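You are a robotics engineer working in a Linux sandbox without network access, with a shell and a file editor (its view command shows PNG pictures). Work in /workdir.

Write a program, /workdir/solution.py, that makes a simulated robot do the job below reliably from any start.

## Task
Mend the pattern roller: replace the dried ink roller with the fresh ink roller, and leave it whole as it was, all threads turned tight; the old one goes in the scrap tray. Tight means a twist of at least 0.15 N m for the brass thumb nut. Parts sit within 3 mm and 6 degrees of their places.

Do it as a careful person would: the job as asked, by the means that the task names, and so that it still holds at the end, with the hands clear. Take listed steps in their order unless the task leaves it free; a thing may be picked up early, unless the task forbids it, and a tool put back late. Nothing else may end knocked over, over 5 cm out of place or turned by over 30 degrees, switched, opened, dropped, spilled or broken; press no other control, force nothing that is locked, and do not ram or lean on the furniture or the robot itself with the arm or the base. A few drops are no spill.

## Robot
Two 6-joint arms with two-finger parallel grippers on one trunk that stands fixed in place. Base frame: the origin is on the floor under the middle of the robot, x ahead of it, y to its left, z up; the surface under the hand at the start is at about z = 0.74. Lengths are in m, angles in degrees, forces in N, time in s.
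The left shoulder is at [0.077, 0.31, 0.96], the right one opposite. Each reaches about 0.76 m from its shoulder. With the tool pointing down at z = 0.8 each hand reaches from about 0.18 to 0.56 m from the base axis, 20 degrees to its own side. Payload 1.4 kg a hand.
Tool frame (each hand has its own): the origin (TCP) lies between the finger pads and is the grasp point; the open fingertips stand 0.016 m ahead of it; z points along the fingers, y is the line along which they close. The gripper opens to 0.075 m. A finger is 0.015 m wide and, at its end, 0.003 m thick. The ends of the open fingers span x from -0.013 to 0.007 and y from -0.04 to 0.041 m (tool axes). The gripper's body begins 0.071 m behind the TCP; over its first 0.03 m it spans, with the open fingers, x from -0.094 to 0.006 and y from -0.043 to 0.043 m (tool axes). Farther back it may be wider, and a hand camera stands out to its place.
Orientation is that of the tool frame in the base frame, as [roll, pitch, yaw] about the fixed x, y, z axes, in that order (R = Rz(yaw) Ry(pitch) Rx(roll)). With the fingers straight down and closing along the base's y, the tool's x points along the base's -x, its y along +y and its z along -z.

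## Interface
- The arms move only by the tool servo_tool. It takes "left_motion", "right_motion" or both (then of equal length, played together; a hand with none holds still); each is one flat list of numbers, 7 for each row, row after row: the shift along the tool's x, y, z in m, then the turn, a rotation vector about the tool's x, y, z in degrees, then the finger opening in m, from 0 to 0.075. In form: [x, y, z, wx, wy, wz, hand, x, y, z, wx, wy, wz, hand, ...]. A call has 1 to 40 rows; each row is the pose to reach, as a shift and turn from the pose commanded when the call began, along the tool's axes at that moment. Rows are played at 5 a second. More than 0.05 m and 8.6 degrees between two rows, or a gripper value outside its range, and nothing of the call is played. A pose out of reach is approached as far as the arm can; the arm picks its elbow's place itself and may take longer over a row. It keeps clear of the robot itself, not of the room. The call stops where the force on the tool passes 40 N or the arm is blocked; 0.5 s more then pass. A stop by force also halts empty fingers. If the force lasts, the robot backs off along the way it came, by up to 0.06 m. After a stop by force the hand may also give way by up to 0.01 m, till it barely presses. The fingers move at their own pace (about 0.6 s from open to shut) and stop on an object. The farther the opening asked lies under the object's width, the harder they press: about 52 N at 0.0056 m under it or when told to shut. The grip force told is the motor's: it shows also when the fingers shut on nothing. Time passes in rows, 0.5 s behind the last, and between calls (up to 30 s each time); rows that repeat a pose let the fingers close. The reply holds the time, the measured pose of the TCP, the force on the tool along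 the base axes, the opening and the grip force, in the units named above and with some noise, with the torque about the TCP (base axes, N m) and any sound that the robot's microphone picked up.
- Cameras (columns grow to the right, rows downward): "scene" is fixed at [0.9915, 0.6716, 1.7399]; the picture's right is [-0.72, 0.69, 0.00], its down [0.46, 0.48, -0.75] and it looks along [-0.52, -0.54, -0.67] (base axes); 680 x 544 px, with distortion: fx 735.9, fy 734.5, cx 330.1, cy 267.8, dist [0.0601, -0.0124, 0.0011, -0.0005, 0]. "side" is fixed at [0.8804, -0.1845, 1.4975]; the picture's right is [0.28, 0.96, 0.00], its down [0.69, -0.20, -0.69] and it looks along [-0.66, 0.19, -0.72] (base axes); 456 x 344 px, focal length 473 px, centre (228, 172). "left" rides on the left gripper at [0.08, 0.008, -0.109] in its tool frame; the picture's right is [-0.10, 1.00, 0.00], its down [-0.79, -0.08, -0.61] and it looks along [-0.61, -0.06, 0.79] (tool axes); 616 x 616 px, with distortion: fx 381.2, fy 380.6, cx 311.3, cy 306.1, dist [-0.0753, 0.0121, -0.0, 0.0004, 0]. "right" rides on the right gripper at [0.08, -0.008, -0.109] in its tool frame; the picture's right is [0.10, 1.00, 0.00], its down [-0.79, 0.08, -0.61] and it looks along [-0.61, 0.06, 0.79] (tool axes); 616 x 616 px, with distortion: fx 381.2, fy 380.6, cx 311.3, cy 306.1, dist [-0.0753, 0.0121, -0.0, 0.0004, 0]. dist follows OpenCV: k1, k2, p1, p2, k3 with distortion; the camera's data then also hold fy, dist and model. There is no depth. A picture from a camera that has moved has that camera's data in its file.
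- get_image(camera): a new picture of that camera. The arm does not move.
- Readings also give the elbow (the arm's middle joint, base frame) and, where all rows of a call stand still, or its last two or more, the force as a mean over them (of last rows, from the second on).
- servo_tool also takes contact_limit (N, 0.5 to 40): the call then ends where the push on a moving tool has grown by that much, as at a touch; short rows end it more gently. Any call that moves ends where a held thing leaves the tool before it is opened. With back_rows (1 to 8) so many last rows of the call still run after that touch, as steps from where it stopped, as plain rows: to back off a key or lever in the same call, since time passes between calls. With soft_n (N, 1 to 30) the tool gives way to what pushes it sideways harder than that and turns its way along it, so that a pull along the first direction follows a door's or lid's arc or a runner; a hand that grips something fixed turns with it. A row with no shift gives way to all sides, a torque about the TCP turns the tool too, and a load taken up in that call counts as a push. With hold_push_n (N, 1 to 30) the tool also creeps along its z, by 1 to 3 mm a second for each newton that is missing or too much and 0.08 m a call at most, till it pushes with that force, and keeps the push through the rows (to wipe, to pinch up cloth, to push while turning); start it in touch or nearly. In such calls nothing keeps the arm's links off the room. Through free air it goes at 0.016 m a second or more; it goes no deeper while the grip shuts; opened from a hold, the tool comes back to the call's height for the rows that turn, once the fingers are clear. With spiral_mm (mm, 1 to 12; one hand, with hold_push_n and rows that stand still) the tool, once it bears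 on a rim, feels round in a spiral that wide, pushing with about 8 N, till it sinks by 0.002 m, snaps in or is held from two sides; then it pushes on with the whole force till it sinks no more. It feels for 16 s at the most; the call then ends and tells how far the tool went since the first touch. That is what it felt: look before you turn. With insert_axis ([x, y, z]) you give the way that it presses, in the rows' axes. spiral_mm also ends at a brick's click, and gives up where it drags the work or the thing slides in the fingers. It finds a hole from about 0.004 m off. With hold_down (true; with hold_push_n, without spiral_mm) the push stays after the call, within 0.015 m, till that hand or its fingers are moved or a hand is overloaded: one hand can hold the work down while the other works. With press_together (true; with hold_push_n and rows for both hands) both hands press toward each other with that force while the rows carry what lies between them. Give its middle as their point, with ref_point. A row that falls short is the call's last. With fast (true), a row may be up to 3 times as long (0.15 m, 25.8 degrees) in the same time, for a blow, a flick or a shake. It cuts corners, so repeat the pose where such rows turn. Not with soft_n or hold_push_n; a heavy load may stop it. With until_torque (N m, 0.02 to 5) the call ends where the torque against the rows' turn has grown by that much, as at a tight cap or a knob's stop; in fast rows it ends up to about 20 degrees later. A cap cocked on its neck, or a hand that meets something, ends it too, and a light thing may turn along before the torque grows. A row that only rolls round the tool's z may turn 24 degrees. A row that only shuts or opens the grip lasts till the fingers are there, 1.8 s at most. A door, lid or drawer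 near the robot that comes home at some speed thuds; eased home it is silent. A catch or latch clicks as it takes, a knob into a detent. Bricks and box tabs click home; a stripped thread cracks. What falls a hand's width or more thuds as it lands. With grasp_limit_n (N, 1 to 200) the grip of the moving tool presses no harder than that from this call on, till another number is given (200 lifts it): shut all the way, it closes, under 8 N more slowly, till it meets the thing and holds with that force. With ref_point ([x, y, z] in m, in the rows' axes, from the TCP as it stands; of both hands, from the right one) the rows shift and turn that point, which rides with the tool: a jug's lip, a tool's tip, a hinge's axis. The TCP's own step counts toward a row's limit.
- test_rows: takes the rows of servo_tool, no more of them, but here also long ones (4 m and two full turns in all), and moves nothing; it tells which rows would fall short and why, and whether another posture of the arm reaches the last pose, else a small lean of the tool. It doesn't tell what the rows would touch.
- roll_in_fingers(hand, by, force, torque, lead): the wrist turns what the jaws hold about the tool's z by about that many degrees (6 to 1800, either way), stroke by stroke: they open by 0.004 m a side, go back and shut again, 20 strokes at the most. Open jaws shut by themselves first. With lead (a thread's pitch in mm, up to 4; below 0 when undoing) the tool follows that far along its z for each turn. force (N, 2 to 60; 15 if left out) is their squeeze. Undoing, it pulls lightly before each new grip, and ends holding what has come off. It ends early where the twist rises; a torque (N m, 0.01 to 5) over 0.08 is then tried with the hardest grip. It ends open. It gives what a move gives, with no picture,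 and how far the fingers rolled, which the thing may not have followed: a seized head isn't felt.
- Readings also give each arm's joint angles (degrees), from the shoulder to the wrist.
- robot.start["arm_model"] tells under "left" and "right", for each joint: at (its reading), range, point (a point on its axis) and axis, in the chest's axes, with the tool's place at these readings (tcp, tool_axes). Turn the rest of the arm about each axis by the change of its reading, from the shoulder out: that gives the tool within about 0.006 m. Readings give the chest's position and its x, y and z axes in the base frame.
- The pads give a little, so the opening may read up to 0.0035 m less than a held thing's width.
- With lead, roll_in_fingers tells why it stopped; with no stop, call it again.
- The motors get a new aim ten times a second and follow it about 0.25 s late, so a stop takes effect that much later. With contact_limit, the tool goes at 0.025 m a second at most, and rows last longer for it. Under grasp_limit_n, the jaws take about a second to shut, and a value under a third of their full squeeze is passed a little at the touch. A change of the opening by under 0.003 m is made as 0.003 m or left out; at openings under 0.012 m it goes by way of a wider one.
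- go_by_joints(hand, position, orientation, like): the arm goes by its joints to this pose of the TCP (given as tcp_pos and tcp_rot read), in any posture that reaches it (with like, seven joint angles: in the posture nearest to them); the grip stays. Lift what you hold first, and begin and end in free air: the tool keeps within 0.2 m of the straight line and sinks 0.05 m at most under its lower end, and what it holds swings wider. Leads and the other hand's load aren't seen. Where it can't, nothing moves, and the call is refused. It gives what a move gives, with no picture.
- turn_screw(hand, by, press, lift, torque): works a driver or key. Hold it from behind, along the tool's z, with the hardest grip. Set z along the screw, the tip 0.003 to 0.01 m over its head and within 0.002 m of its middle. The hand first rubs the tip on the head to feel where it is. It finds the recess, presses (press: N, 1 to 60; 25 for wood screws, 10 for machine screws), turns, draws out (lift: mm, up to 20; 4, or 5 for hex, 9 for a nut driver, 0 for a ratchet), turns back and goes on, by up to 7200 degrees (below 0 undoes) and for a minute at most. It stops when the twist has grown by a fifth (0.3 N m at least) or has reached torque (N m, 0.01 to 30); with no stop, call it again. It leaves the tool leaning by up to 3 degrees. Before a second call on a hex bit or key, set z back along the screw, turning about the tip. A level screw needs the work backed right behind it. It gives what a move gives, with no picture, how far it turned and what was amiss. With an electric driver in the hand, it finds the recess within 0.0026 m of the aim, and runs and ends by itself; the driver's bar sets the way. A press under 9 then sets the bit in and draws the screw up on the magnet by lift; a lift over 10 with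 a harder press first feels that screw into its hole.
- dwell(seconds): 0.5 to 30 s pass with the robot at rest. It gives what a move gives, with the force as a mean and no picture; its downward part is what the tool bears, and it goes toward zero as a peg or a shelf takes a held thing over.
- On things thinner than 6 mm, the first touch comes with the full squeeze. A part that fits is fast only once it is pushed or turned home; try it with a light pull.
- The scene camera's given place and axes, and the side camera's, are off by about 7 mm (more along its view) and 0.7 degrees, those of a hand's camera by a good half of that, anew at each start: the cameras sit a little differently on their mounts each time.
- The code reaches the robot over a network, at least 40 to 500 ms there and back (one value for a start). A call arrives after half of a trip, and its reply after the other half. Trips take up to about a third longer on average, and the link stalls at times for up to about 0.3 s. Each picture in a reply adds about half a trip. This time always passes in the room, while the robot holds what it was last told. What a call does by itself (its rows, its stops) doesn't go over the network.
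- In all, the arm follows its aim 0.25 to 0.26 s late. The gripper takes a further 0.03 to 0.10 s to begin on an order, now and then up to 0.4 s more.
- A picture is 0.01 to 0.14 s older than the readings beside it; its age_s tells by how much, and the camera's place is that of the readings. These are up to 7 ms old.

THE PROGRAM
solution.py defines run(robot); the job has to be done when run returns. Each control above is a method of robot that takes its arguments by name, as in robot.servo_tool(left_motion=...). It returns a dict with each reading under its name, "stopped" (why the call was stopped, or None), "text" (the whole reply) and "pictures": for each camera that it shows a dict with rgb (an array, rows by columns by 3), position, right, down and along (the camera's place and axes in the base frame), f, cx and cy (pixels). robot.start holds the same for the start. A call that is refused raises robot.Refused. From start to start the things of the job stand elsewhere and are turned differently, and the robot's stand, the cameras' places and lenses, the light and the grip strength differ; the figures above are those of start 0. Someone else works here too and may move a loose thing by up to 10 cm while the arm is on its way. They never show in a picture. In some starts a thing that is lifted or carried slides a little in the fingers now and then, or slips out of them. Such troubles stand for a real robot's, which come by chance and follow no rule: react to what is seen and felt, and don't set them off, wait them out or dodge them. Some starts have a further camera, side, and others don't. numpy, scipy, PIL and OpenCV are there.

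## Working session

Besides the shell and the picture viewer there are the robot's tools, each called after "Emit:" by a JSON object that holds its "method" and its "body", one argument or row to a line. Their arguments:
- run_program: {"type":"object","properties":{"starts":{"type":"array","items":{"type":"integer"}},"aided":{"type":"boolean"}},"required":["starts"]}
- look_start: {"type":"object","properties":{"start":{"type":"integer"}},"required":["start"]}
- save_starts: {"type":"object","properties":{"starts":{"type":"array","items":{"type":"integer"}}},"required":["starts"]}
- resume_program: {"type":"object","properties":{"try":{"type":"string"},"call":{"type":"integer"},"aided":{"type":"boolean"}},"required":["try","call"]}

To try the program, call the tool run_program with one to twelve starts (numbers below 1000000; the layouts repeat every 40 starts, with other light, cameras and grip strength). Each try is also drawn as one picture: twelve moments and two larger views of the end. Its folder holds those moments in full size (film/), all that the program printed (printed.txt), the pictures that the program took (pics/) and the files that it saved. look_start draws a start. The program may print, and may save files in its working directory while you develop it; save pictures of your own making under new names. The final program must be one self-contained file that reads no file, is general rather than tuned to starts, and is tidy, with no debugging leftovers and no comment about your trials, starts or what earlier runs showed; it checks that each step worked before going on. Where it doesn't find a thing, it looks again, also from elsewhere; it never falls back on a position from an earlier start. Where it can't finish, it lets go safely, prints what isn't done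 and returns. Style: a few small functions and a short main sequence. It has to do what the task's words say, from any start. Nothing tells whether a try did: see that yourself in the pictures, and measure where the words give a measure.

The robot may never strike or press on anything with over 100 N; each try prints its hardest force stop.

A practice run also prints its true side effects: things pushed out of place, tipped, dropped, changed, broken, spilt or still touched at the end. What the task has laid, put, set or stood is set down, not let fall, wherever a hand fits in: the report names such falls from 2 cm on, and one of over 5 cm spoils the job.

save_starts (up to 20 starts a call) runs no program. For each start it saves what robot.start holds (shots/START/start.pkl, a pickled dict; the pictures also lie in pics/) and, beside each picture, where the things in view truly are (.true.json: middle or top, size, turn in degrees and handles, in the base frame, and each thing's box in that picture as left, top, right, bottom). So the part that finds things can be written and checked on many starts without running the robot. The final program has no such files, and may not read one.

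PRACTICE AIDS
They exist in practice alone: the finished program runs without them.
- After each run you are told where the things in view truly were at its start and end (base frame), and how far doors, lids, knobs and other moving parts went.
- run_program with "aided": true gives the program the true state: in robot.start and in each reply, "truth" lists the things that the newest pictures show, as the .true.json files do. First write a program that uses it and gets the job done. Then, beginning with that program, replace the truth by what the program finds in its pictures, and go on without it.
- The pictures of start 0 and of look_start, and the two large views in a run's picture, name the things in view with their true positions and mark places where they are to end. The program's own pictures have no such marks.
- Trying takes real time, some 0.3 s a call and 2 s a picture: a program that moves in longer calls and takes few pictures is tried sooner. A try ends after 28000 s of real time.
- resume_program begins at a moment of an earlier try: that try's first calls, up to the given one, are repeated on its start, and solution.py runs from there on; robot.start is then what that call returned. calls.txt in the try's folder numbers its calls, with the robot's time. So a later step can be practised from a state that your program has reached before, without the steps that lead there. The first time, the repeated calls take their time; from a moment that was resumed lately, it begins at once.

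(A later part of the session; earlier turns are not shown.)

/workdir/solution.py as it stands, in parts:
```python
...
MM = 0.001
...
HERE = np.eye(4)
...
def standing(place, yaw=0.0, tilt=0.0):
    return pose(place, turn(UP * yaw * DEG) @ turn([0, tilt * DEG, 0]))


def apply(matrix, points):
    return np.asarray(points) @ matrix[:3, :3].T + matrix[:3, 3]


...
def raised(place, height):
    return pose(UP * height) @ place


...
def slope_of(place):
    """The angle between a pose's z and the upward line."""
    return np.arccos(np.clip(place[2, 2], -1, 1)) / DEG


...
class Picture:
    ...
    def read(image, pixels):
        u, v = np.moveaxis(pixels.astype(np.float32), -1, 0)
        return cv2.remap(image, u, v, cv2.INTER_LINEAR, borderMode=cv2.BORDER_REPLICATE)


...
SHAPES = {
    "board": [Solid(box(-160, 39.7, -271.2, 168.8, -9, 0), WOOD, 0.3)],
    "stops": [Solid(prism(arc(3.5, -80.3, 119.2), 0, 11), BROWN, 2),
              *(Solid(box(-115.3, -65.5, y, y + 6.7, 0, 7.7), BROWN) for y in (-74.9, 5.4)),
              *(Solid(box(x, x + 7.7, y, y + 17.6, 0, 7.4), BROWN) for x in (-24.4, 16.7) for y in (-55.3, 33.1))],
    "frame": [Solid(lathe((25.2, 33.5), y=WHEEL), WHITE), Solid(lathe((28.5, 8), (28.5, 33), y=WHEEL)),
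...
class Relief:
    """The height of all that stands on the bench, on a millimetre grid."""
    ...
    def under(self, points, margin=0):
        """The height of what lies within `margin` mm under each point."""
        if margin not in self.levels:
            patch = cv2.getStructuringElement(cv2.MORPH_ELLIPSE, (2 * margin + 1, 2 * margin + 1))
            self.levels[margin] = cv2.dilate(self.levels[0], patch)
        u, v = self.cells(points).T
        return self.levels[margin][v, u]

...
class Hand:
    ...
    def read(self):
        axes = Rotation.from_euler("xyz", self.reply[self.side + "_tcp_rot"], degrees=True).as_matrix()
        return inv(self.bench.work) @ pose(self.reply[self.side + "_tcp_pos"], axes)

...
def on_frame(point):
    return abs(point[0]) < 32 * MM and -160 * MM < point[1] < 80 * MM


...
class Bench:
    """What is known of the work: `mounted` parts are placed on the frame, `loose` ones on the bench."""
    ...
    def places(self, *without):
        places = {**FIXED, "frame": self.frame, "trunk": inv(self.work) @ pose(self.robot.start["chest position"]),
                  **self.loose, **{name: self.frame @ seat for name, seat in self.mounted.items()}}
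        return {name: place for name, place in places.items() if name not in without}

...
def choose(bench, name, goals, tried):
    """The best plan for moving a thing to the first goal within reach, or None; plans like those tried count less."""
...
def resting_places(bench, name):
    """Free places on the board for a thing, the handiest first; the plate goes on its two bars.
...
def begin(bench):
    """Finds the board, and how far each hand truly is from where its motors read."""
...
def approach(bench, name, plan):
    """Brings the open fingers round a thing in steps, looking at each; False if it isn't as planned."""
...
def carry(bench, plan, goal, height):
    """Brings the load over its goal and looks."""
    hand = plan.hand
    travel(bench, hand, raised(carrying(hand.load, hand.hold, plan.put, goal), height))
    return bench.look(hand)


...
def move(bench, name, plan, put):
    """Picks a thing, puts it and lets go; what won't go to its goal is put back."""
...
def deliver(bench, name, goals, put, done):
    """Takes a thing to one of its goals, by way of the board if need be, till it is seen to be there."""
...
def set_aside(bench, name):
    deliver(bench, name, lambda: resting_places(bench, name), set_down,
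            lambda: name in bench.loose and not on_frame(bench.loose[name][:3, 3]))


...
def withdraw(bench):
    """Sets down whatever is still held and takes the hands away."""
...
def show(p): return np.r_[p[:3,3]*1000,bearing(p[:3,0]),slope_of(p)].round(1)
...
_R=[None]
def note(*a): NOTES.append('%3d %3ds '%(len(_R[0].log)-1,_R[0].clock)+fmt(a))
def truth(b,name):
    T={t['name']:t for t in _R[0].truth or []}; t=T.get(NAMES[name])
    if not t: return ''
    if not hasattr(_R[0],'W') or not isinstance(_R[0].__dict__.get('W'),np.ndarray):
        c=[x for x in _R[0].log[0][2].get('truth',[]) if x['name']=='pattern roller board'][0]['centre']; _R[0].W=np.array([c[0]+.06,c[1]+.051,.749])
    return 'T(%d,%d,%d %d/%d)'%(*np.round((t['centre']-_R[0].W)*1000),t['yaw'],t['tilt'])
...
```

```bash
cd /workdir/dev; sed -n 880,1260p final_solution.py
```

```text
    """The tool's pose round a thing, its tips `depth` under the middle or as low as there is room."""
    if name in ROUND:
        square = (bearing(place[:3, 2]) - way.yaw + 90) % 180 - 90
        yaw = way.yaw + square * (tilt_of(place) > 6 and way.askew < ANYHOW)
        point = apply(standing(place[:3, 3], yaw), [way.along, 0, 0])
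        take = tool(point, yaw, way.lean)
    elif way.askew < ANYHOW:
        take = place @ standing((0, way.along, 0), 0, way.roll) @ tool(np.zeros(3), way.yaw, way.lean)
        point = apply(place, [0, way.along, 0]) - UP * max(sag(way) - HALF[name][2], 0)
    else:
        point = apply(place, [np.sign(place[2, 0]) * 11 * MM, way.along, 0])
        take = tool(point, bearing(place[:3, 1]) - 90 + way.yaw, way.lean)
    depth = point[2] - apply(take, TIP)[:, 2].min()
    lift = max(depth - way.depth, 1.2 * MM - relief.over(apply(take, gripper_round(name, way.play)), 1))
    return raised(take, lift), depth - lift


def cramped(ways, **changes):
    return [way._replace(askew=way.askew + 25, play=NARROW, **changes) for way in ways]


def ways_to_take_plate(place):
    """By its long edges or, where it stands steeply, by the faces at its upper edge."""
    tilt = np.arctan2(place[2, 0], place[2, 2]) / DEG
    level = np.clip(tilt, -28, 28)
    ways = [Way(yaw, lean, depth * MM, along * MM, lean, 2 * abs(roll) + 30 * (lean <= 0), roll)
            for yaw, lean, depth in product((-90, 90), (*LEANS, 0, -15), (5.5, 1.8))
            for along, roll in product((-2, -24, 22, -44, 42, 52), {0, level, level - 10, level + 10})]
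    ways += cramped(ways)
    by_faces = [way._replace(askew=way.askew + ANYHOW, roll=np.clip(tilt, -60, 60), play=way.play - 12 * MM)
                for way in ways if way.roll == 0]
    return ways * int(abs(tilt) < 50) + by_faces * int(abs(tilt) > 35)


def ways_to_take(name, place):
    """Each way with the lean that then sets the thing upright, and the tilt that is left or how awkward it is.

    A round thing that can't be set upright in one go is left `ON_SIDE`; one that is hemmed in is taken `ANYHOW`.
    """
    if name == "plate":
        return ways_to_take_plate(place)
    axis, slope = bearing(place[:3, 2]), slope_of(place)
    if slope > 174 and on_top(place):
        return [Way(yaw, lean, 3.6 * MM, 0, lean + 85, ON_SIDE) for yaw in range(-150, 151, 10) for lean in (-42, -48)]
    ways = [Way(yaw, lean, (3.6 if name == "nut" else 5) * MM, 0, lean, 30 * (lean <= 0))
            for yaw, lean in product((*YAWS, 0), (*LEANS, 0, -15))]
    ways += cramped(ways, along=-4 * MM) + cramped(ways, along=2 * MM)
    if tilt_of(place) < 6:
        return ways
    ways = [way._replace(askew=way.askew + ANYHOW) for way in ways]
    for yaw, tilt in ((axis, slope), (axis % 360 - 180, -slope)):
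        for lean in (-28, -15, 0, *LEANS):
            upright = lean + tilt if name == "nut" else (lean + tilt + 90) % 180 - 90
            last = np.clip(upright, -28, 36)
            topples = abs(upright - last) < (50 if name == "nut" else 34)
            ways.append(Way(yaw, lean, 7 * MM, 0, *((last, abs(upright - last)) if topples else (lean, ON_SIDE))))
    return ways


def ease(hand, shape, place, relief):
    """How much reach and room a hand of this shape has to spare at this pose; below 0 where it lacks one."""
    room = relief.room(apply(place, shape))
    spare = hand.spare(raised(place, 15 * MM)) - 2.5 if room else -1
    return -1 if spare < 0 else min(spare, 10) + room


def carrying(name, hold, put, goal):
    """The tool's pose, turned about as `put`, that brings a held thing to its goal."""
    if name == "plate":
        return goal @ inv(hold)
    axis = upended(name, put @ hold)[:3, 2]
    axes = turn(np.cross(axis, UP) * (axis[2] > 0.98)) @ put[:3, :3]
    place = pose(goal[:3, 3] - axes @ hold[:3, 3], axes)
    return raised(place, goal[2, 3] - HALF[name][2] - apply(place @ hold, SHAPES[name][0].points)[:, 2].min())


def takes_of(bench, name, place, ways, relief):
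    """Those of the ways that a hand can go, each with its merit and the tool's pose."""
    for way in sorted(ways, key=lambda way: way.askew):
        take, depth = grasp(name, place, way, relief)
        for hand in bench.hands if depth > 1.5 * MM else ():
            merit = ease(hand, gripper_round(name, way.play), take, relief)
            if merit >= 0 and not bench.hidden(raised(take, 40 * MM) @ hand.mount, place[None, :3, 3]):
                merit += (2 * depth - abs(way.along) / 2) / MM - abs(way.lean - 15) / 4 - way.askew / 2
                yield merit, hand, way, take


def dead_end(bench, name, place, relief):
    """Whether a thing lies on its side so that no hand could set it upright."""
    takes = takes_of(bench, name, place, [way for way in ways_to_take(name, place) if way.askew < ON_SIDE], relief)
    return tilt_of(place) > 45 and not any(hand.spare(tool(place[:3, 3], yaw, way.last_lean)) > 6
                                           for _, hand, way, take in takes if hand.spare(take) > 6 for yaw in YAWS)


def choose(bench, name, goals, tried):
    """The best plan for moving a thing to the first goal within reach, or None; plans like those tried count less."""
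    place, relief, takes = bench.places()[name], Relief(bench.places(name)), []
    for merit, hand, way, take in islice(takes_of(bench, name, place, ways_to_take(name, place), relief), 200):
        alike = [old.way for old in tried if old.hand is hand and abs(old.way.yaw - way.yaw) < 30]
        merit -= sum(2.5 * (old.lean == way.lean) + 1.5 * (old.along == way.along) for old in alike)
        takes.append((merit, hand, way, take))
    for goal in goals:
        plans, known = [], {}
        for count, (merit, hand, way, take) in enumerate(sorted(takes, key=first, reverse=True)):
            if plans and count >= 60:
                break
            hold, end = inv(take) @ place, raised(goal @ standing((0, 0, 0), 0, -way.roll), sag(way))
            for yaw in YAWS if name in ROUND else (way.yaw,):
                put = carrying(name, hold, tool(UP, yaw, way.last_lean), end)
                key = hand, yaw, way[1:], round(take[2, 3] / MM)
                if key not in known:
                    known[key] = ease(hand, gripper_round(name), put, relief)
                    if known[key] >= 0 and way.askew >= ON_SIDE and name in ("nut", "fresh"):
                        known[key] -= 99 * dead_end(bench, name, upended(name, put @ hold), relief)
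                if known[key] >= 0:
                    score = merit + known[key] - 0.02 * abs(yaw_of(put) - yaw_of(take)) - 0.005 * abs(yaw)
                    plans.append((score, Plan(hand, way, put, end)))
        if plans:
            return max(plans, key=first)[1]
    return None


def resting_places(bench, name):
    """Free places on the board for a thing, the handiest first; the plate goes on its two bars.

    A nut that lies upside down goes on top of the plate: only up there can the hand lean enough to turn it over.
    """
    taken, place = bench.places(name), bench.places()[name]
    if slope_of(place) > 174 and not on_top(place):
        return [bench.frame @ pose(np.array([0, WHEEL / 2, 47]) * MM)]
    grid = [np.array([x, y, HALF[name][2] / MM]) * MM for x in range(-140, -39, 10) for y in range(-230, 141, 10)]
    if name == "plate":
        spots = [BARS + np.array([x, y, 0]) * MM for x in (0, 8, -8) for y in (0, -10, 10)]
        spots += sorted(grid, key=lambda spot: norm(spot - BARS))
    else:
        towards = taken["tray"][:3, 3] / 2 if name == "old" else SEATS[name][:3, 3]
        spots = sorted(grid, key=lambda spot: norm(spot - towards))
        if "plate" in bench.mounted:
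            taken["plate"] = pose(BARS)
    relief, margin = Relief(taken), 6 if name == "plate" else 20
    return [pose(spot) for spot in spots if relief.over(SHAPES[name][0].cloud + spot, margin) > -0.5 * MM][:16]


def choose_strokes(bench):
    """The hand, lean and range of yaws that turn the nut farthest at a stroke."""
    point, relief, options = bench.places()["nut"][:3, 3] + UP * 8 * MM, Relief(bench.places("nut")), []
    for hand in bench.hands:
        for lean in LEANS:
            yaws = [yaw for yaw in range(-120, 121, 10) if hand.spare(tool(point, yaw, lean)) > 5
                    and relief.room(apply(tool(point, yaw, lean), BODY_CLOUD)) > 5]
            span = min(10 * len(yaws) - 10, 180)
            if span > 30:
                options.append((span - 2 * lean + len(yaws), (hand, lean, np.mean(yaws) + np.array([-span, span]) / 2)))
    if not options:
        raise Trouble("neither hand reaches the thumb nut")
    return max(options, key=first)[1]


def choose_view(bench, point, hands, slant=0):
    """A hand and its pose, if possible leaning by `slant`, from which its camera looks down on this point."""
    for lean, distance in sorted(((0, 0.27), (15, 0.25), (30, 0.25), (-15, 0.3)), key=lambda way: way[0] != slant):
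        views = []
        for hand in hands:
            for yaw in range(-90, 91, 30):
                place = tool(point, yaw, lean)
                place[:3, 3] += point - apply(place @ hand.mount, np.array([0, -0.4, 0.92]) * distance)
                hidden = bench.hidden(place @ hand.mount, point + box(-25, 25, -25, 25, -9, 0))
                views.append((min(hand.spare(place), 12) - abs(yaw) / 30 - 10 * hidden, hand, place))
        merit, hand, place = max(views, key=first)
        if merit > 4:
            return hand, place
    return None, None


# ---------------------------------------------------------------- moving about and looking

HEADROOM = 22 * MM  # Enough also for a load that slides down in the fingers on the way.
LOOKOUTS = np.array([[-6, 0, 0], [-6, -16, 0], [-6, 16, 0], [-18, -10, 0], [-18, 10, 0], [6, -10, 0], [6, 10, 0],
                     [-8, -32, 0], [-8, 28, 0]]) / 100


def travel(bench, hand, goal):
    """Takes the hand, and what it holds, to a pose, by way of its home if need be; the other hand makes room."""
    for other in bench.hands:
        if other is not hand and norm(gap(other.home, other.place)[:3]) > 0.04:
            cross(bench, other, other.home)
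    if cross(bench, hand, goal):
        return True
    cross(bench, hand, hand.home)
    return cross(bench, hand, goal)


def cross(bench, hand, goal, splits=2):
    """Goes to a pose by the lowest way that clears the bench and stays in reach; False if the hand didn't get there."""
    relief, points = Relief(bench.places()), gripper(hand.opening, hand.grip)
    if hand.load:
        points = np.vstack([points, apply(hand.hold, SHAPES[hand.load][0].cloud)])
    ends, shares, speed = (hand.place, goal), np.linspace(0, 1, 41), 0.1 if hand.load else 0.2
    flat = [raised(end, -apply(end, PINCH)[2]) for end in ends]
    level = HEADROOM - min(relief.over(apply(between(*flat, share), points), 10) for share in shares)
    lifts = [max(level - apply(end, PINCH)[2], 0) for end in ends]
    start, end = map(raised, ends, lifts)
    if splits and any(hand.spare(between(start, end, share)) < 1 for share in shares[4:-1:4]):
        middle = hand.midway(start, end)
        middle = raised(middle, max(HEADROOM - relief.over(apply(middle, points), 10), 0))
        return cross(bench, hand, middle, splits - 1) and cross(bench, hand, goal, splits - 1)
    if lifts[0]:
        hand.go(start, speed=speed, rest=0)
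    if lifts[1] and not hand.go(end, speed=speed, rest=2):
        return False
    return hand.go(goal, speed=0.06 if lifts[1] else speed, rest=4)


def meet(bench, hand):
    """Shows a hand the board and returns where its camera sees it."""
    for point in np.vstack([[-0.05, 0, 0], LOOKOUTS]):
        place = choose_view(bench, point, [hand])[1]
        if place is not None:
            travel(bench, hand, place)
            board = find_board(hand.view(), 0) if hand.calibrate() else None
            if board is not None:
                return board
    raise Trouble(f"the {hand.side} hand's camera can't make out the pattern roller")


def begin(bench):
    """Finds the board, and how far each hand truly is from where its motors read."""
    found = (find_board(Picture(bench.robot.start["pictures"][name]), bench.work[2, 3]) for name in bench.cameras)
    board = next((place for place in found if place is not None), None)
    if board is None:
        board = bench.work @ meet(bench, bench.hands[1])
    bench.work = standing([*board[:2, 3], bench.work[2, 3]], bearing(board[:3, 0]))
    for hand in bench.hands:
        board = meet(bench, hand)
        hand.error, hand.checked = gap(inv(board) @ hand.place, hand.read), hand.read
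        picture = bench.look(hand)
        for name in ("fresh", "tray"):
            if not bench.track(picture, name):
                bench.spot(picture, name)
    for name in ("fresh", "tray"):
        if name not in bench.loose:
            bench.spot(bench.overlook("scene"), name)
            seek(bench, name)


def check_frame(bench):
    """Looks at the frame from well above if the last look didn't make it out."""
    for point in LOOKOUTS:
        if bench.sure:
            return
        hand, place = choose_view(bench, point / 2, bench.hands)
        if hand:
            travel(bench, hand, place)
            bench.look(hand)
    raise Trouble("the roller frame does not lie in its cleats")


def survey(bench):
    """Looks from afar at the things that were loose from the start, and from close by if one seems moved."""
    picture = bench.overlook("scene")
    for name in {"fresh", "tray"} & set(bench.loose):
        before = bench.loose[name]
        if bench.track(picture, name) or bench.spot(picture, name):
            if norm(gap(bench.loose[name], before)[:3]) < 20 * MM:
                bench.loose[name] = before
            else:
                seek(bench, name)


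def clues(bench, name, last):
    """Where to look for a thing: where it was, where the fixed cameras show it, and all round."""
    yield last
    for camera in bench.cameras:
        if bench.spot(bench.overlook(camera), name):
            yield bench.loose.pop(name)[:3, 3]
    yield from LOOKOUTS


def seek(bench, name):
    """Forgets where a thing was and looks for it from above."""
    last = bench.places().get(name, pose(LOOKOUTS[0]))[:3, 3]
    bench.loose.pop(name, None)
    bench.mounted.pop(name, None)
    hands = [hand for hand in bench.hands if hand.load] or bench.hands
    for point in clues(bench, name, last):
        for slant in (15, 0):  # Outlines are clearer at a slant; from straight above less is hidden.
            hand, place = choose_view(bench, point * [1, 1, 0], hands, slant)
            if hand:
                travel(bench, hand, place)
                picture = bench.look(hand)
                if name in SEATS and on_frame(last) and bench.seated(picture, name) or bench.spot(picture, name):
                    return
    raise Trouble(f"the {TITLES[name]} is nowhere to be seen")


def confirm(bench, hand, name):
    """Looks where a thing has come to rest."""
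    picture = bench.look(hand)
    if not (on_frame(bench.places()[name][:3, 3]) and bench.seated(picture, name) or bench.track(picture, name)):
        seek(bench, name)


# ---------------------------------------------------------------- taking and putting

TITLES = {"nut": "thumb nut", "plate": "side plate", "old": "dried roller", "fresh": "fresh roller",
          "tray": "scrap tray"}
SQUEEZE = {"nut": 25, "plate": 30, "old": 20, "fresh": 20}
ENTRY = {"nut": 58 * MM, "plate": 56 * MM, "old": 56.5 * MM, "fresh": 56.5 * MM}
PLACES = {**SEATS, "nut": raised(SEATS["nut"], THREAD)}
SLANT = 0.3 * MM  # The hand's camera looks in from the side and sees the load nearer by this much.


def missing(bench, picture, name):
    """Whether a loose thing is not where it was, though that place is in plain view."""
    if name not in bench.loose or bench.track(picture, name):
        return False
    return not bench.hidden(picture.place, bench.loose[name][None, :3, 3], bench.places(name, "board"))


def approach(bench, name, plan):
    """Brings the open fingers round a thing in steps, looking at each; False if it isn't as planned."""
    hand, relief, planned = plan.hand, Relief(bench.places(name)), bench.places()[name]
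    hand.grip = width_of(name, plan.way.play + MM)
    take, heights = grasp(name, planned, plan.way, relief)[0], (40 * MM, 2 * HALF[name][2] + 8 * MM, 0)
    if not travel(bench, hand, raised(take, heights[0])):
        return False
    for height, below in zip(heights, (*heights[1:], 0)):
        if missing(bench, bench.look(hand), name) and height:
            seek(bench, name)
            return False
        last, (take, depth) = take, grasp(name, bench.places()[name], plan.way, relief)
        change, tipped = gap(take, last), abs(slope_of(bench.places()[name]) - slope_of(planned))
        if norm(change[:3]) > 15 * MM or norm(change[3:]) > 20 * DEG or tipped > 12 or min(depth, hand.spare(take)) < 0:
            return False
        if height:
            hand.line_up(raised(take, height))
            if not hand.sink(raised(take, below)):
                hand.rise(30 * MM)
                return False
    hand.settle(take, 1.3 * MM, 4)
    return True


def comes_free(bench, hand):
    """Lifts the load a little; False, and it is lowered again, if it sticks or the frame comes up with it."""
    frame, start, point, heights = bench.frame, hand.aim, inv(bench.frame) @ hand.place @ hand.hold, []
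    for _ in range(6):
        bench.look(hand, LIFT)
        heights.append([(hand.place @ hand.hold)[2, 3], (bench.frame @ point)[2, 3]])
        rise, lift = np.subtract(heights[-1], heights[0])
        if rise > 3.5 * MM:
            break
        hand.rise(4 * MM, speed=0.02, rest=2)
    bench.frame, free = frame, rise > 2 * MM and lift < max(rise / 2, 1.5 * MM)
    if not free:
        hand.steer(raised(start, -1 * MM), speed=0.01)
    return free


def pick(bench, name, plan):
    """Shuts the fingers on a thing and lifts it off its pins; False if that failed."""
    hand = plan.hand
    hand.anyhow = plan.way.askew >= ANYHOW
    hand.set_grip(0, SQUEEZE[name])
    if not hand.holds(name):
        return False
    bench.track(bench.look(hand), name)
    place = bench.places()[name]
    hand.load, hand.hold = name, inv(hand.place) @ place
    bench.mounted.pop(name, None)
    bench.loose.pop(name, None)
    cloud = apply(place, SHAPES[name][0].cloud)
    overhung = place[2, 3] < 18 * MM and Relief(bench.places()).over(cloud, 2) < -15 * MM
    if overhung:
        hand.steer(pose(np.array([8 * np.sign(place[0, 3]), 0, 1]) * MM) @ hand.aim, speed=0.02, contact_limit=8)
    if overhung or hand.anyhow or on_frame(place[:3, 3]):
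        if not comes_free(bench, hand):
            return False
        hand.rise(ENTRY[name] + 6 * MM - (hand.place @ hand.hold)[2, 3], speed=0.025, rest=0)
    return True
```

```bash
cd /workdir/dev; sed -n 1260,1600p final_solution.py
```

```text
def release(hand, name):
    """Opens the fingers and lifts them clear; what they held is taken to lie where it is."""
    if hand.load:
        hand.bench.loose[name], hand.load = upended(name, hand.place @ hand.hold), None
    hand.anyhow = False
    hand.set_grip(width_of(name, 5 * MM))
    hand.rise(35 * MM, speed=0.05)


def carry(bench, plan, goal, height):
    """Brings the load over its goal and looks."""
    hand = plan.hand
    travel(bench, hand, raised(carrying(hand.load, hand.hold, plan.put, goal), height))
    return bench.look(hand)


def set_down(bench, name, plan):
    """Lowers the load onto its goal till it touches."""
    hand = plan.hand
    carry(bench, plan, plan.goal, 25 * MM)
    put = carrying(name, hand.hold, plan.put, plan.goal)
    hand.go(raised(put, 8 * MM), speed=0.03, rest=1, contact_limit=8)
    for push in (4, 6, 9):
        hand.go(raised(put, -6 * MM), speed=0.012, rest=2, contact_limit=push)
        if (hand.place - put)[2, 3] < 3 * MM:
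            break
    return True


def tray_floor(bench):
    return pose(bench.loose["tray"][:3, 3] + UP * 5 * MM)


def lay_in_tray(bench, name, plan):
    for _ in range(4):
        goal = tray_floor(bench)
        if not bench.track(carry(bench, plan, goal, 25 * MM), "tray"):
            seek(bench, "tray")
        elif norm(gap(tray_floor(bench), goal)[:3]) < 15 * MM:
            return set_down(bench, name, plan._replace(goal=tray_floor(bench)))
    return False


def true_seat(bench, picture, name):
    """A part's seat, moved to where the picture shows its post."""
    if name not in POSTS:
        return PLACES[name]
    post = Fit(picture, [([(POSTS[name], bench.frame)], bench.frame, spread(0.5, 0.5, 0, 0, 0, 0))], 0,
               placed(bench.places("frame")))
    return inv(bench.frame) @ (post.motions[0] if post.match > 0.5 else HERE) @ bench.frame @ PLACES[name]


def lower(bench, hand, offsets):
    """Lowers the load while it makes headway, as the joints' friction may feel like a touch; True once it is home."""
    for count in range(4):
        before = offsets()[:, 2].max()
        hand.rise(-before - 6 * MM, speed=0.012, contact_limit=9 if count else 6)
        bench.look(hand)
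        height = offsets()[:, 2].max()
        if norm(offsets()[:, :2], axis=1).max() > 2.6 * MM:
            return False
        if height < 1.2 * MM or tilt_of(hand.place @ hand.hold) > 6 or count and before - height < 1 * MM:
            break
    return height < 2 * MM


def slide_on(bench, name, plan):
    """Lines the load up with its pins by the hand's camera and lowers it onto them; False if it won't go."""
    hand, lead = plan.hand, np.r_[SLANT * plan.put[:2, 0], ENTRY[name] + 3 * MM - PLACES[name][2, 3]]
    seat = true_seat(bench, carry(bench, plan, bench.frame @ PLACES[name], lead[2] + 11 * MM), name)
    holes = ENDS * (name == "plate") - UP * HALF[name][2]

    def miss():
        return gap(pose(lead) @ carrying(name, hand.hold, plan.put, bench.frame @ seat), hand.place)

    def offsets():
        return apply(hand.place @ hand.hold, holes) - apply(bench.frame @ seat, holes)

    aim, failures = shifted(hand.aim, miss()), 0
    for count in range(1, 21):
        step = gap(aim, hand.aim)
        if not bench.sure or failures == 4 or norm(step[:3]) > 40 * MM or norm(step[3:]) > 20 * DEG:
            break
        hand.swoop(aim)
        bench.look(hand)
        aim = shifted(aim, miss() * max(1 / count, 0.4))
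        if bench.sure and norm((offsets() - lead)[:, :2], axis=1).max() < (0.6 + 0.05 * count) * MM:
            if lower(bench, hand, offsets):
                return True
            shift = np.clip(lead[:2] - offsets()[:, :2].mean(0) / 2, -0.9 * MM, 0.9 * MM) - lead[:2]
            lead[:2] += shift
            aim, failures = pose([*shift, 0]) @ aim, failures + 1
            hand.rise(lead[2] - offsets()[:, 2].min(), speed=0.02, rest=0)
    return False


def move(bench, name, plan, put):
    """Picks a thing, puts it and lets go; what won't go to its goal is put back."""
    origin = bench.places()[name]
    try:
        if pick(bench, name, plan):
            back = plan._replace(put=plan.hand.place, goal=origin)
            if not put(bench, name, plan):
                set_down(bench, name, back)
    except Slip:
        print(f"The {TITLES[name]} slipped out of the fingers.")
    release(plan.hand, name)
    confirm(bench, plan.hand, name)


def deliver(bench, name, goals, put, done):
    """Takes a thing to one of its goals, by way of the board if need be, till it is seen to be there."""
    if name not in bench.places():
        seek(bench, name)
    tried = []
    for _ in range(24):
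        if done():
            return
        if name == "nut" and bench.in_place(name) and not unscrew(bench):
            continue
        check_frame(bench)
        survey(bench)
        upright = slope_of(bench.places()[name]) < 6
        direct = choose(bench, name, goals(), tried) if upright or put is not slide_on else None
        plan = direct or choose(bench, name, resting_places(bench, name), tried)
        if plan is None:
            seek(bench, name)
            continue
        tried.append(plan)
        if approach(bench, name, plan):
            move(bench, name, plan, put if direct else set_down)
    if not done():
        raise Trouble(f"the {TITLES[name]} could not be brought to its place")


def set_aside(bench, name):
    deliver(bench, name, lambda: resting_places(bench, name), set_down,
            lambda: name in bench.loose and not on_frame(bench.loose[name][:3, 3]))


def scrap(bench, name):
    def in_tray():
        if "tray" not in bench.loose:
            seek(bench, "tray")
        return (abs(apply(inv(bench.loose["tray"]), bench.places()[name][:3, 3])) < [30 * MM, 30 * MM, 14 * MM]).all()

    deliver(bench, name, lambda: [tray_floor(bench)], lay_in_tray, in_tray)


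def mount(bench, name):
    deliver(bench, name, lambda: [bench.frame @ PLACES[name]], slide_on, lambda: bench.in_place(name))


# ---------------------------------------------------------------- the thumb nut

HARDEST = 200
TIGHT, AIMED = 0.15, 0.27


def nut_height(bench):
    """How far the nut stands above its seat, in mm and so in turns."""
    return (bench.places()["nut"] - SEATS["nut"])[2, 3] / MM


class Winder:
    """The hand that turns the nut, in strokes between two yaws; its error is measured along the stroke."""

    def __init__(self, bench):
        self.bench, self.errors = bench, {}
        self.hand, self.lean, (self.low, self.high) = choose_strokes(bench)

    def place(self, yaw, height=0.0):
        middle = self.bench.places()["nut"][:3, 3]
        place = tool(middle, yaw, self.lean)
        return raised(place, height + middle[2] - 2.8 * MM - apply(place, FINGER)[:, 2].min())

    def error(self, yaw):
        yaws, errors = zip(*sorted(self.errors.items()))
        return np.array([np.interp(yaw, yaws, values) for values in np.transpose(errors)])

    def look(self, yaw):
        self.bench.look(self.hand)
        self.errors[yaw] = self.hand.error

    def swing(self, end, height=0.0, rest=0, **options):
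        """Turns the hand about the nut."""
        hand, start = self.hand, yaw_of(shifted(self.hand.aim, self.hand.error))
        yaws = np.linspace(start, end, 2 + int(abs(end - start) // (20 if options.get("fast") else 7.5)))
        free = hand.play([shifted(self.place(yaw, height), -self.error(yaw)) for yaw in [*yaws[1:], *[end] * rest]],
                         **options)
        hand.error = self.error(yaw_of(hand.place))
        return free

    def reach(self, *yaws):
        """Comes down over the nut with open fingers, and turns through these yaws, looking at each."""
        self.hand.grip = width_of("nut", 9 * MM)
        if not travel(self.bench, self.hand, self.place(yaws[0], 30 * MM)):
            raise Trouble("the hand can't get over the thumb nut")
        self.look(yaws[0])
        self.hand.go(self.place(yaws[0], 10 * MM), speed=0.04)
        for yaw in yaws:
            self.swing(yaw, 10 * MM, rest=2)
            self.look(yaw)

    def grip(self, yaw, squeeze):
        self.hand.go(self.place(yaw), speed=0.025, rest=2)
        self.hand.settle(self.place(yaw), 1.8 * MM, 2)
        self.hand.set_grip(0, squeeze)
        return self.hand.holds("nut")

    def swing_back(self, yaw):
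        self.swing(yaw, 1.5 * MM, rest=3, fast=True)
        self.look(yaw)

    def leave(self):
        """Lifts the open fingers and looks; True if the nut is on its stud."""
        self.hand.rise(25 * MM, speed=0.05)
        confirm(self.bench, self.hand, "nut")
        return "nut" in self.bench.mounted

    def wind(self, turns):
        """Turns the nut in strokes, up or, till it bears, down; True if it is then still on its stud."""
        bench, hand = self.bench, self.hand
        strokes = int(np.ceil(abs(turns) * 360 / (self.high - self.low)))
        start = self.low if turns > 0 else self.high
        end = start + turns * 360 / strokes
        self.reach(*np.linspace(end, start, 4))
        for count in range(strokes):
            if count:
                self.swing_back(start)
            held = self.grip(start, HARDEST if turns > 0 else 25)
            # On the way up the hand bears down, or it would lift the nut off the stud once the thread ends.
            manner = {"height": -min(nut_height(bench), 4.5) * MM} if turns > 0 else {"until_torque": TIGHT}
            free = held and self.swing(end, **manner)
            height = nut_height(bench) + (yaw_of(hand.place) - start) / 360
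            bench.mounted["nut"] = raised(SEATS["nut"], np.clip(height * MM, 0, THREAD))
            done = not hand.holds("nut") or turns < 0 and not free and height < 1.5
            hand.set_grip(width_of("nut", 9 * MM))
            if done:
                break
        return self.leave()

    def twists(self, span, height=0.0):
        """Turns clockwise in small steps and gives the torque after each."""
        for yaw in np.arange(self.high - 3, max(self.low, self.high - span), -3):
            self.swing(yaw, height, rest=2)
            yield self.hand.torque

    def tighten(self):
        """Turns the seated nut on with the hardest grip; returns the twist it bore, less the joints' friction."""
        self.reach(self.high)
        friction, best = max(np.mean(list(self.twists(21, 4 * MM))[1:]), 0), 0
        for _ in range(3):
            self.swing_back(self.high)
            readings = [0, 0]
            for torque in self.twists(120) if self.grip(self.high, HARDEST) else ():
                readings.append(torque - friction)
                best = max(best, np.mean(readings[-3:]))
                if best > AIMED:
                    break
            self.hand.set_grip(width_of("nut", 9 * MM))
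            if best > AIMED:
                break
        return best * self.leave()


def unscrew(bench):
    """Winds the nut off its thread; True if it is then seen to ride high on the stud."""
    return Winder(bench).wind(THREAD / MM + 0.6 - nut_height(bench)) and nut_height(bench) > 3.5


def fasten(bench):
    """Puts the nut on, winds it down and tightens it; it is put on anew if it doesn't take its thread."""
    for _ in range(5):
        mount(bench, "nut")
        if nut_height(bench) < 2:  # Upside down it slides down the stud without taking the thread.
            bench.mounted["nut"] = SEATS["nut"] @ FLIP
            mount(bench, "nut")
        winder = Winder(bench)
        if not winder.wind(-nut_height(bench) - 1.5):
            continue
        if nut_height(bench) > 4:
            set_aside(bench, "nut")
            continue
        twist_borne = winder.tighten()
        print(f"The thumb nut bears a twist of {twist_borne:.2f} N m.")
        if twist_borne > 1.4 * TIGHT:
            return
    raise Trouble("the thumb nut is not tight")


# ---------------------------------------------------------------- the job

def inspect(bench):
    """A last look at the side plate and into the tray."""
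    hand, place = choose_view(bench, np.array([0, -30 * MM, 0]), bench.hands)
    travel(bench, hand, place)
    if not bench.seated(bench.look(hand), "plate"):
        raise Trouble("the side plate does not sit in its place")
    seek(bench, "tray")
    if not bench.track(bench.look(min(bench.hands, key=lambda hand: norm(hand.place[:2, 3]))), "old"):
        seek(bench, "old")
    scrap(bench, "old")


def withdraw(bench):
    """Sets down whatever is still held and takes the hands away."""
    for hand in bench.hands:
        with suppress(Slip):
            if hand.load:
                hand.rise(TABLE - (hand.place @ hand.hold)[2, 3], speed=0.02, contact_limit=5)
        if hand.load or hand.opening < 35 * MM:
            release(hand, hand.load or "plate")
        cross(bench, hand, hand.home)


def run(robot):
    bench = Bench(robot)
    try:
        begin(bench)
        set_aside(bench, "nut")
        set_aside(bench, "plate")
        scrap(bench, "old")
        mount(bench, "fresh")
        mount(bench, "plate")
        fasten(bench)
        inspect(bench)
        print("The pattern roller is mended and the dried roller lies in the scrap tray.")
    except Trouble as trouble:
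        print(f"The job is not done: {trouble}.")
    withdraw(bench)
```

```bash
cd /workdir; cat > dev/x_awk2.py <<'EOF'


# ---- development only: drops the plate beside the frame and fetches it again
def _drop(bench, name, rng):
    for _ in range(4):
        goal = standing(np.array([rng.uniform(-46, -28), rng.uniform(-25, 20), 0]) * MM, rng.uniform(-10, 10))
        goal[2, 3] = 3 * MM + Relief(bench.places(name)).under(apply(goal, SHAPES[name][0].cloud), 3).max() + 12 * MM
        plan = choose(bench, name, [goal, raised(goal, 10 * MM), raised(goal, 25 * MM)], [])
        if plan and approach(bench, name, plan):
            def let_go(bench, name, plan):
                carry(bench, plan, plan.goal, 0); note('SOUND drop', name, show(plan.hand.place @ plan.hand.hold)); return True
            move(bench, name, plan, let_go)
            note('SOUND landed', name, show(bench.places()[name]), truth(bench, name)); return
def _trial(bench, name, rng, count):
    for k in range(count):
        try:
            _drop(bench, name, rng); n0 = len(_R[0].log); start = bench.places()[name]
            def done():
                p = bench.places()[name]
                return name in bench.loose and slope_of(p) < 6 and not on_frame(p[:3, 3]) and p[0, 3] < -.075
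            deliver(bench, name, lambda: resting_places(bench, name), set_down, done)
            print(name, show(start), 'fetched in', len(_R[0].log) - n0, 'calls')
        except Trouble as t:
            print(name, 'FAILED', t, show(bench.places().get(name, HERE))); return
def run(robot):
    rng = np.random.default_rng(int(abs(sum(robot.start['left_tcp_pos'])) * 1e4))
    bench = Bench(robot)
    try:
        begin(bench); set_aside(bench, 'nut')
        set_aside(bench, 'plate'); _trial(bench, 'plate', rng, 5)
    except Trouble as t: print('STOP', t)
    withdraw(bench)
EOF
cat dev/mk.sh; sh dev/mk.sh x_awk2.py; tail -60 solution.py | head -20; python3 -c "import ast;ast.parse(open('solution.py').read())"
```

```text
cd /workdir/dev; cat p_geom.py p_track.py p_model.py p_hand.py p_bench.py p_plan.py p_job.py $1 devlib.py rec.py > ../solution.py; cd ..; python3 -c "import solution"
    for k in range(count):
        try:
            _drop(bench, name, rng); n0 = len(_R[0].log); start = bench.places()[name]
            def done():
                p = bench.places()[name]
                return name in bench.loose and slope_of(p) < 6 and not on_frame(p[:3, 3]) and p[0, 3] < -.075
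            deliver(bench, name, lambda: resting_places(bench, name), set_down, done)
            print(name, show(start), 'fetched in', len(_R[0].log) - n0, 'calls')
        except Trouble as t:
            print(name, 'FAILED', t, show(bench.places().get(name, HERE))); return
def run(robot):
    rng = np.random.default_rng(int(abs(sum(robot.start['left_tcp_pos'])) * 1e4))
    bench = Bench(robot)
    try:
        begin(bench); set_aside(bench, 'nut')
        set_aside(bench, 'plate'); _trial(bench, 'plate', rng, 5)
    except Trouble as t: print('STOP', t)
    withdraw(bench)
NAMES={'plate':'side plate','nut':'brass thumb nut','old':'dried ink roller','fresh':'fresh ink roller','tray':'scrap tray','frame':'roller frame'}
def mmdeg(g): return np.r_[g[:3]*1000,g[3:]/DEG]
```

Emit:
{"method": "run_program", "body": {
  "starts": [0,24,33,10],
  "aided": true
}}

```text
start 0: the program ran to its end; ended at 1021 s after 520 calls; force stops 0; side effects: none; picture: runs/036_start0/film.png
truly, at the start (base frame, m): stamp wheel middle [0.47, 0.045, 0.77], turned -90.0 degrees; fresh ink roller middle [0.47, 0.123, 0.762], turned -54.0 degrees; side plate middle [0.47, -0.001, 0.788], turned -90.0 degrees; brass thumb nut middle [0.47, -0.043, 0.796], turned -90.0 degrees; dried ink roller middle [0.47, 0.001, 0.77], turned -90.0 degrees; roller scrap top [0.395, -0.215, 0.753], turned -90.0 degrees; scrap tray middle [0.395, -0.215, 0.761], turned -90.0 degrees; pattern roller board middle [0.41, -0.05, 0.75], turned -90.0 degrees; roller frame middle [0.47, -0.047, 0.775], turned -90.0 degrees; glitter jar middle [0.42, 0.66, 0.768], turned -80.0 degrees; glue bottle middle [0.5, 0.65, 0.8], turned -110.0 degrees; word stamp middle [0.57, -0.28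, 0.777], turned -90.0 degrees; note card middle [0.567, 0.52, 0.741], turned -90.0 degrees; word stamp middle [0.57, -0.38, 0.777], turned -90.0 degrees; ink pad middle [0.62, 0.37, 0.748], turned -90.0 degrees; craft mat middle [0.62, -0.03, 0.741], turned -90.0 degrees
truly, at the end (base frame, m): stamp wheel middle [0.472, 0.046, 0.77], turned -90.0 degrees; fresh ink roller middle [0.471, 0.123, 0.762], turned -54.0 degrees; side plate middle [0.385, -0.03, 0.76], turned -90.0 degrees; brass thumb nut middle [0.421, -0.107, 0.754], turned 119.0 degrees; dried ink roller middle [0.472, 0.002, 0.77], turned -92.0 degrees; roller scrap top [0.396, -0.215, 0.753], turned -90.0 degrees; scrap tray middle [0.396, -0.215, 0.761], turned -90.0 degrees; chipboard tag middle [0.544, -0.52, 0.8], turned -90.0 degrees; word stamp middle [0.57, -0.38, 0.777], turned -90.0 degrees; chipboard tag middle [0.566, -0.52, 0.8], turned -90.0 degrees; word stamp middle [0.57, -0.28, 0.777], turned -90.0 degrees; chipboard tag middle [0.588, -0.52, 0.8], turned -90.0 degrees; ink pad middle [0.62, 0.37, 0.748], turned -90.0 degrees; tag rack middle [0.58, -0.52, 0.759], turned -90.0 degrees; chipboard tag middle [0.615, -0.52, 0.8], turned -90.0 degrees; pattern roller board middle [0.411, -0.05, 0.75], turned -90.0 degrees
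truly, parts that move: tag punch lever turns from 0 (shut) to 26 (open) degrees: -0 at the start, -0 to -0 on the way, -0 at the end
plate [-39.3  -0.1  10.4  10.7   0. ] fetched in 39 calls
plate [-30.4  -8.3  22.   -9.6  25.7] fetched in 22 calls
plate [-42.1  13.    7.1   3.7  12.1] fetched in 28 calls
plate [-33.8  -2.1  13.5   8.2  44.7] fetched in 105 calls
plate [-50.8  -6.4   7.6   8.9  17.1] fetched in 21 calls

start 24: the program ran to its end; ended at 848 s after 422 calls; force stops 0; side effects: none; picture: runs/036_start24/film.png
truly, at the start (base frame, m): stamp wheel middle [0.37, 0.095, 0.77], turned -90.0 degrees; fresh ink roller middle [0.223, 0.126, 0.762], turned 142.0 degrees; side plate middle [0.37, 0.049, 0.788], turned -90.0 degrees; brass thumb nut middle [0.37, 0.007, 0.796], turned -90.0 degrees; dried ink roller middle [0.37, 0.051, 0.77], turned -90.0 degrees; roller scrap top [0.295, -0.165, 0.753], turned -90.0 degrees; scrap tray middle [0.295, -0.165, 0.761], turned -90.0 degrees; pattern roller board middle [0.31, 0.0, 0.75], turned -90.0 degrees; roller frame middle [0.37, 0.003, 0.775], turned -90.0 degrees; word stamp middle [0.47, -0.23, 0.777], turned -90.0 degrees; ink pad middle [0.52, 0.28, 0.748], turned -90.0 degrees; craft mat middle [0.52, 0.02, 0.741], turned -90.0 degrees; card offcut middle [0.55, -0.165, 0.741], turned -168.0 degrees; word stamp middle [0.47, -0.33, 0.777], turned -90.0 degrees; ink pad middle [0.52, 0.42, 0.748], turned -90.0 degrees; marker middle [0.575, -0.28, 0.747], turned -96.0 degrees
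truly, at the end (base frame, m): stamp wheel middle [0.371, 0.094, 0.77], turned -92.0 degrees; fresh ink roller middle [0.223, 0.126, 0.762], turned 142.0 degrees; side plate middle [0.283, 0.018, 0.76], turned -90.0 degrees; brass thumb nut middle [0.322, -0.059, 0.754], turned 119.0 degrees; dried ink roller middle [0.371, 0.051, 0.77], turned -90.0 degrees; roller scrap top [0.295, -0.165, 0.753], turned -90.0 degrees; chipboard tag middle [0.444, -0.47, 0.8], turned -90.0 degrees; chipboard tag middle [0.466, -0.47, 0.8], turned -90.0 degrees; chipboard tag middle [0.488, -0.47, 0.8], turned -90.0 degrees; word stamp middle [0.47, -0.33, 0.777], turned -90.0 degrees; scrap tray middle [0.295, -0.165, 0.761], turned -90.0 degrees; tag rack middle [0.48, -0.47, 0.759], turned -90.0 degrees; chipboard tag middle [0.515, -0.47, 0.8], turned -90.0 degrees; ink pad middle [0.52, 0.42, 0.748], turned -90.0 degrees; word stamp middle [0.47, -0.23, 0.777], turned -90.0 degrees; ink pad middle [0.52, 0.28, 0.748], turned -90.0 degrees
truly, parts that move: tag punch lever turns from 0 (shut) to 26 (open) degrees: -0 at the start, -0 to -0 on the way, -0 at the end
plate [-46.1   1.3   3.   -0.3   0. ] fetched in 27 calls
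plate [-45.  -19.8   3.    1.    0. ] fetched in 22 calls
plate [-42.6 -22.2  10.8   8.9  15.5] fetched in 26 calls
plate [-41.7 -12.3  10.6   5.7  15.8] fetched in 26 calls
plate [-42.4  15.9  11.1   5.   25.4] fetched in 53 calls

start 33: the program ran to its end; ended at 1020 s after 485 calls; force stops 0; side effects: none; picture: runs/036_start33/film.png
truly, at the start (base frame, m): stamp wheel middle [0.47, 0.045, 0.77], turned -90.0 degrees; fresh ink roller middle [0.392, 0.161, 0.762], turned -132.0 degrees; side plate middle [0.47, -0.001, 0.788], turned -90.0 degrees; brass thumb nut middle [0.47, -0.043, 0.796], turned -90.0 degrees; dried ink roller middle [0.47, 0.001, 0.77], turned -90.0 degrees; roller scrap top [0.395, -0.215, 0.753], turned -90.0 degrees; scrap tray middle [0.395, -0.215, 0.761], turned -90.0 degrees; pattern roller board middle [0.41, -0.05, 0.75], turned -90.0 degrees; roller frame middle [0.47, -0.047, 0.775], turned -90.0 degrees; word stamp middle [0.57, -0.28, 0.777], turned -90.0 degrees; ink pad middle [0.62, 0.23, 0.748], turned -90.0 degrees; craft mat middle [0.62, -0.03, 0.741], turned -90.0 degrees; card offcut middle [0.65, -0.215, 0.741], turned -168.0 degrees; word stamp middle [0.57, -0.38, 0.777], turned -90.0 degrees; ink pad middle [0.62, 0.37, 0.748], turned -90.0 degrees
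truly, at the end (base frame, m): stamp wheel middle [0.47, 0.046, 0.77], turned -90.0 degrees; fresh ink roller middle [0.392, 0.161, 0.762], turned -131.0 degrees; side plate middle [0.389, -0.026, 0.76], turned -89.0 degrees; brass thumb nut middle [0.422, -0.109, 0.754], turned 122.0 degrees; dried ink roller middle [0.47, 0.002, 0.77], turned -90.0 degrees; roller scrap top [0.395, -0.215, 0.753], turned -90.0 degrees; scrap tray middle [0.395, -0.215, 0.761], turned -90.0 degrees; chipboard tag middle [0.544, -0.52, 0.8], turned -90.0 degrees; word stamp middle [0.57, -0.38, 0.777], turned -90.0 degrees; chipboard tag middle [0.566, -0.52, 0.8], turned -90.0 degrees; word stamp middle [0.57, -0.28, 0.777], turned -90.0 degrees; chipboard tag middle [0.588, -0.52, 0.8], turned -90.0 degrees; tag rack middle [0.58, -0.52, 0.759], turned -90.0 degrees; chipboard tag middle [0.615, -0.52, 0.8], turned -90.0 degrees; pattern roller board middle [0.41, -0.05, 0.75], turned -90.0 degrees
truly, parts that move: tag punch lever turns from 0 (shut) to 26 (open) degrees: -0 at the start, -0 to -0 on the way, -0 at the end; eyelet press handle turns from 0 (shut) to 60 (open) degrees: -0 at the start, -0 to -0 on the way, -0 at the end
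plate [-54.4   5.2   7.9   4.1  18. ] fetched in 19 calls
plate [-39.   16.1  15.1   3.2  54.5] fetched in 116 calls
plate [-54.1  21.7   7.6   5.1  17. ] fetched in 20 calls
plate [-47.3 -20.6   3.    3.2   0. ] fetched in 21 calls
plate [-34.4 -17.7  21.   -7.5  18.8] fetched in 23 calls

start 10: the program ran to its end; ended at 911 s after 439 calls; force stops 0; side effects: none; picture: runs/036_start10/film.png
truly, at the start (base frame, m): stamp wheel middle [0.42, 0.045, 0.77], turned -90.0 degrees; fresh ink roller middle [0.294, 0.124, 0.762], turned 66.0 degrees; side plate middle [0.42, -0.001, 0.788], turned -90.0 degrees; brass thumb nut middle [0.42, -0.043, 0.796], turned -90.0 degrees; dried ink roller middle [0.42, 0.001, 0.77], turned -90.0 degrees; roller scrap top [0.345, -0.215, 0.753], turned -90.0 degrees; scrap tray middle [0.345, -0.215, 0.761], turned -90.0 degrees; word stamp middle [0.52, -0.28, 0.777], turned -90.0 degrees; roller frame middle [0.42, -0.047, 0.775], turned -90.0 degrees; pattern roller board middle [0.36, -0.05, 0.75], turned -90.0 degrees; word stamp middle [0.52, -0.38, 0.777], turned -90.0 degrees; card offcut middle [0.6, -0.215, 0.741], turned -168.0 degrees; ink pad middle [0.57, 0.23, 0.748], turned -90.0 degrees; craft mat middle [0.57, -0.03, 0.741], turned -90.0 degrees; marker middle [0.625, -0.33, 0.747], turned -96.0 degrees; chipboard tag middle [0.516, -0.52, 0.8], turned -90.0 degrees
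truly, at the end (base frame, m): stamp wheel middle [0.42, 0.046, 0.77], turned -90.0 degrees; fresh ink roller middle [0.294, 0.124, 0.762], turned 66.0 degrees; side plate middle [0.334, -0.033, 0.76], turned -90.0 degrees; brass thumb nut middle [0.369, -0.108, 0.754], turned 117.0 degrees; dried ink roller middle [0.421, 0.002, 0.77], turned -91.0 degrees; roller scrap top [0.345, -0.215, 0.753], turned -90.0 degrees; scrap tray middle [0.345, -0.215, 0.761], turned -90.0 degrees; word stamp middle [0.52, -0.38, 0.777], turned -90.0 degrees; word stamp middle [0.52, -0.28, 0.777], turned -90.0 degrees; tag rack middle [0.53, -0.52, 0.759], turned -90.0 degrees; ink pad middle [0.57, 0.37, 0.748], turned -90.0 degrees; ink pad middle [0.57, 0.23, 0.748], turned -90.0 degrees; pattern roller board middle [0.36, -0.05, 0.75], turned -90.0 degrees
truly, parts that move: tag punch lever turns from 0 (shut) to 26 (open) degrees: -0 at the start, -0 to -0 on the way, -0 at the end
plate [-32.3  -1.9  22.4  -9.9  26.2] fetched in 22 calls
plate [-43.5  10.1   3.    2.6   0. ] fetched in 30 calls
plate [-44.8 -12.5   7.3   8.7  15.8] fetched in 23 calls
plate [-38.7  12.3  12.3   0.   33. ] fetched in 66 calls
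plate [-52.7  14.2   7.6   5.   16.9] fetched in 21 calls
```

```bash
cd /workdir/dev; python3 final.py; cp final_solution.py ../solution.py; cd ..; python3 -c "import solution"; grep -nE "truth|open\(|pickle|note\(|#D|imwrite|start[0-9]" solution.py; ls runs | sed 's/.*_start//' | sort -n | uniq | tr '\n' ' '
```

```text
once: ['run']
undefined: {'trouble'}
long: []
1592 lines
unused in rim {'eye', 'place'}
0 1 2 3 5 6 7 8 10 13 14 15 18 21 22 23 24 27 31 33 35 38 42 44 45 46 47 49 51 52 53 54 55 56 57 59 60 61 62 65 66 68 69 72 73 74 76 77 78 79 80 82 83 85 87 90 98 110 1001 1006 1013 1015 1018 1021 1023 1027 1030 1031 1035 1036 2000 2003 2007 2010 2014 2017 2021 2024 2028 2031 2035 2038 3001 3003 3006 3010 3013 3015 3018 3021 3023 3027 3030 3035 
```

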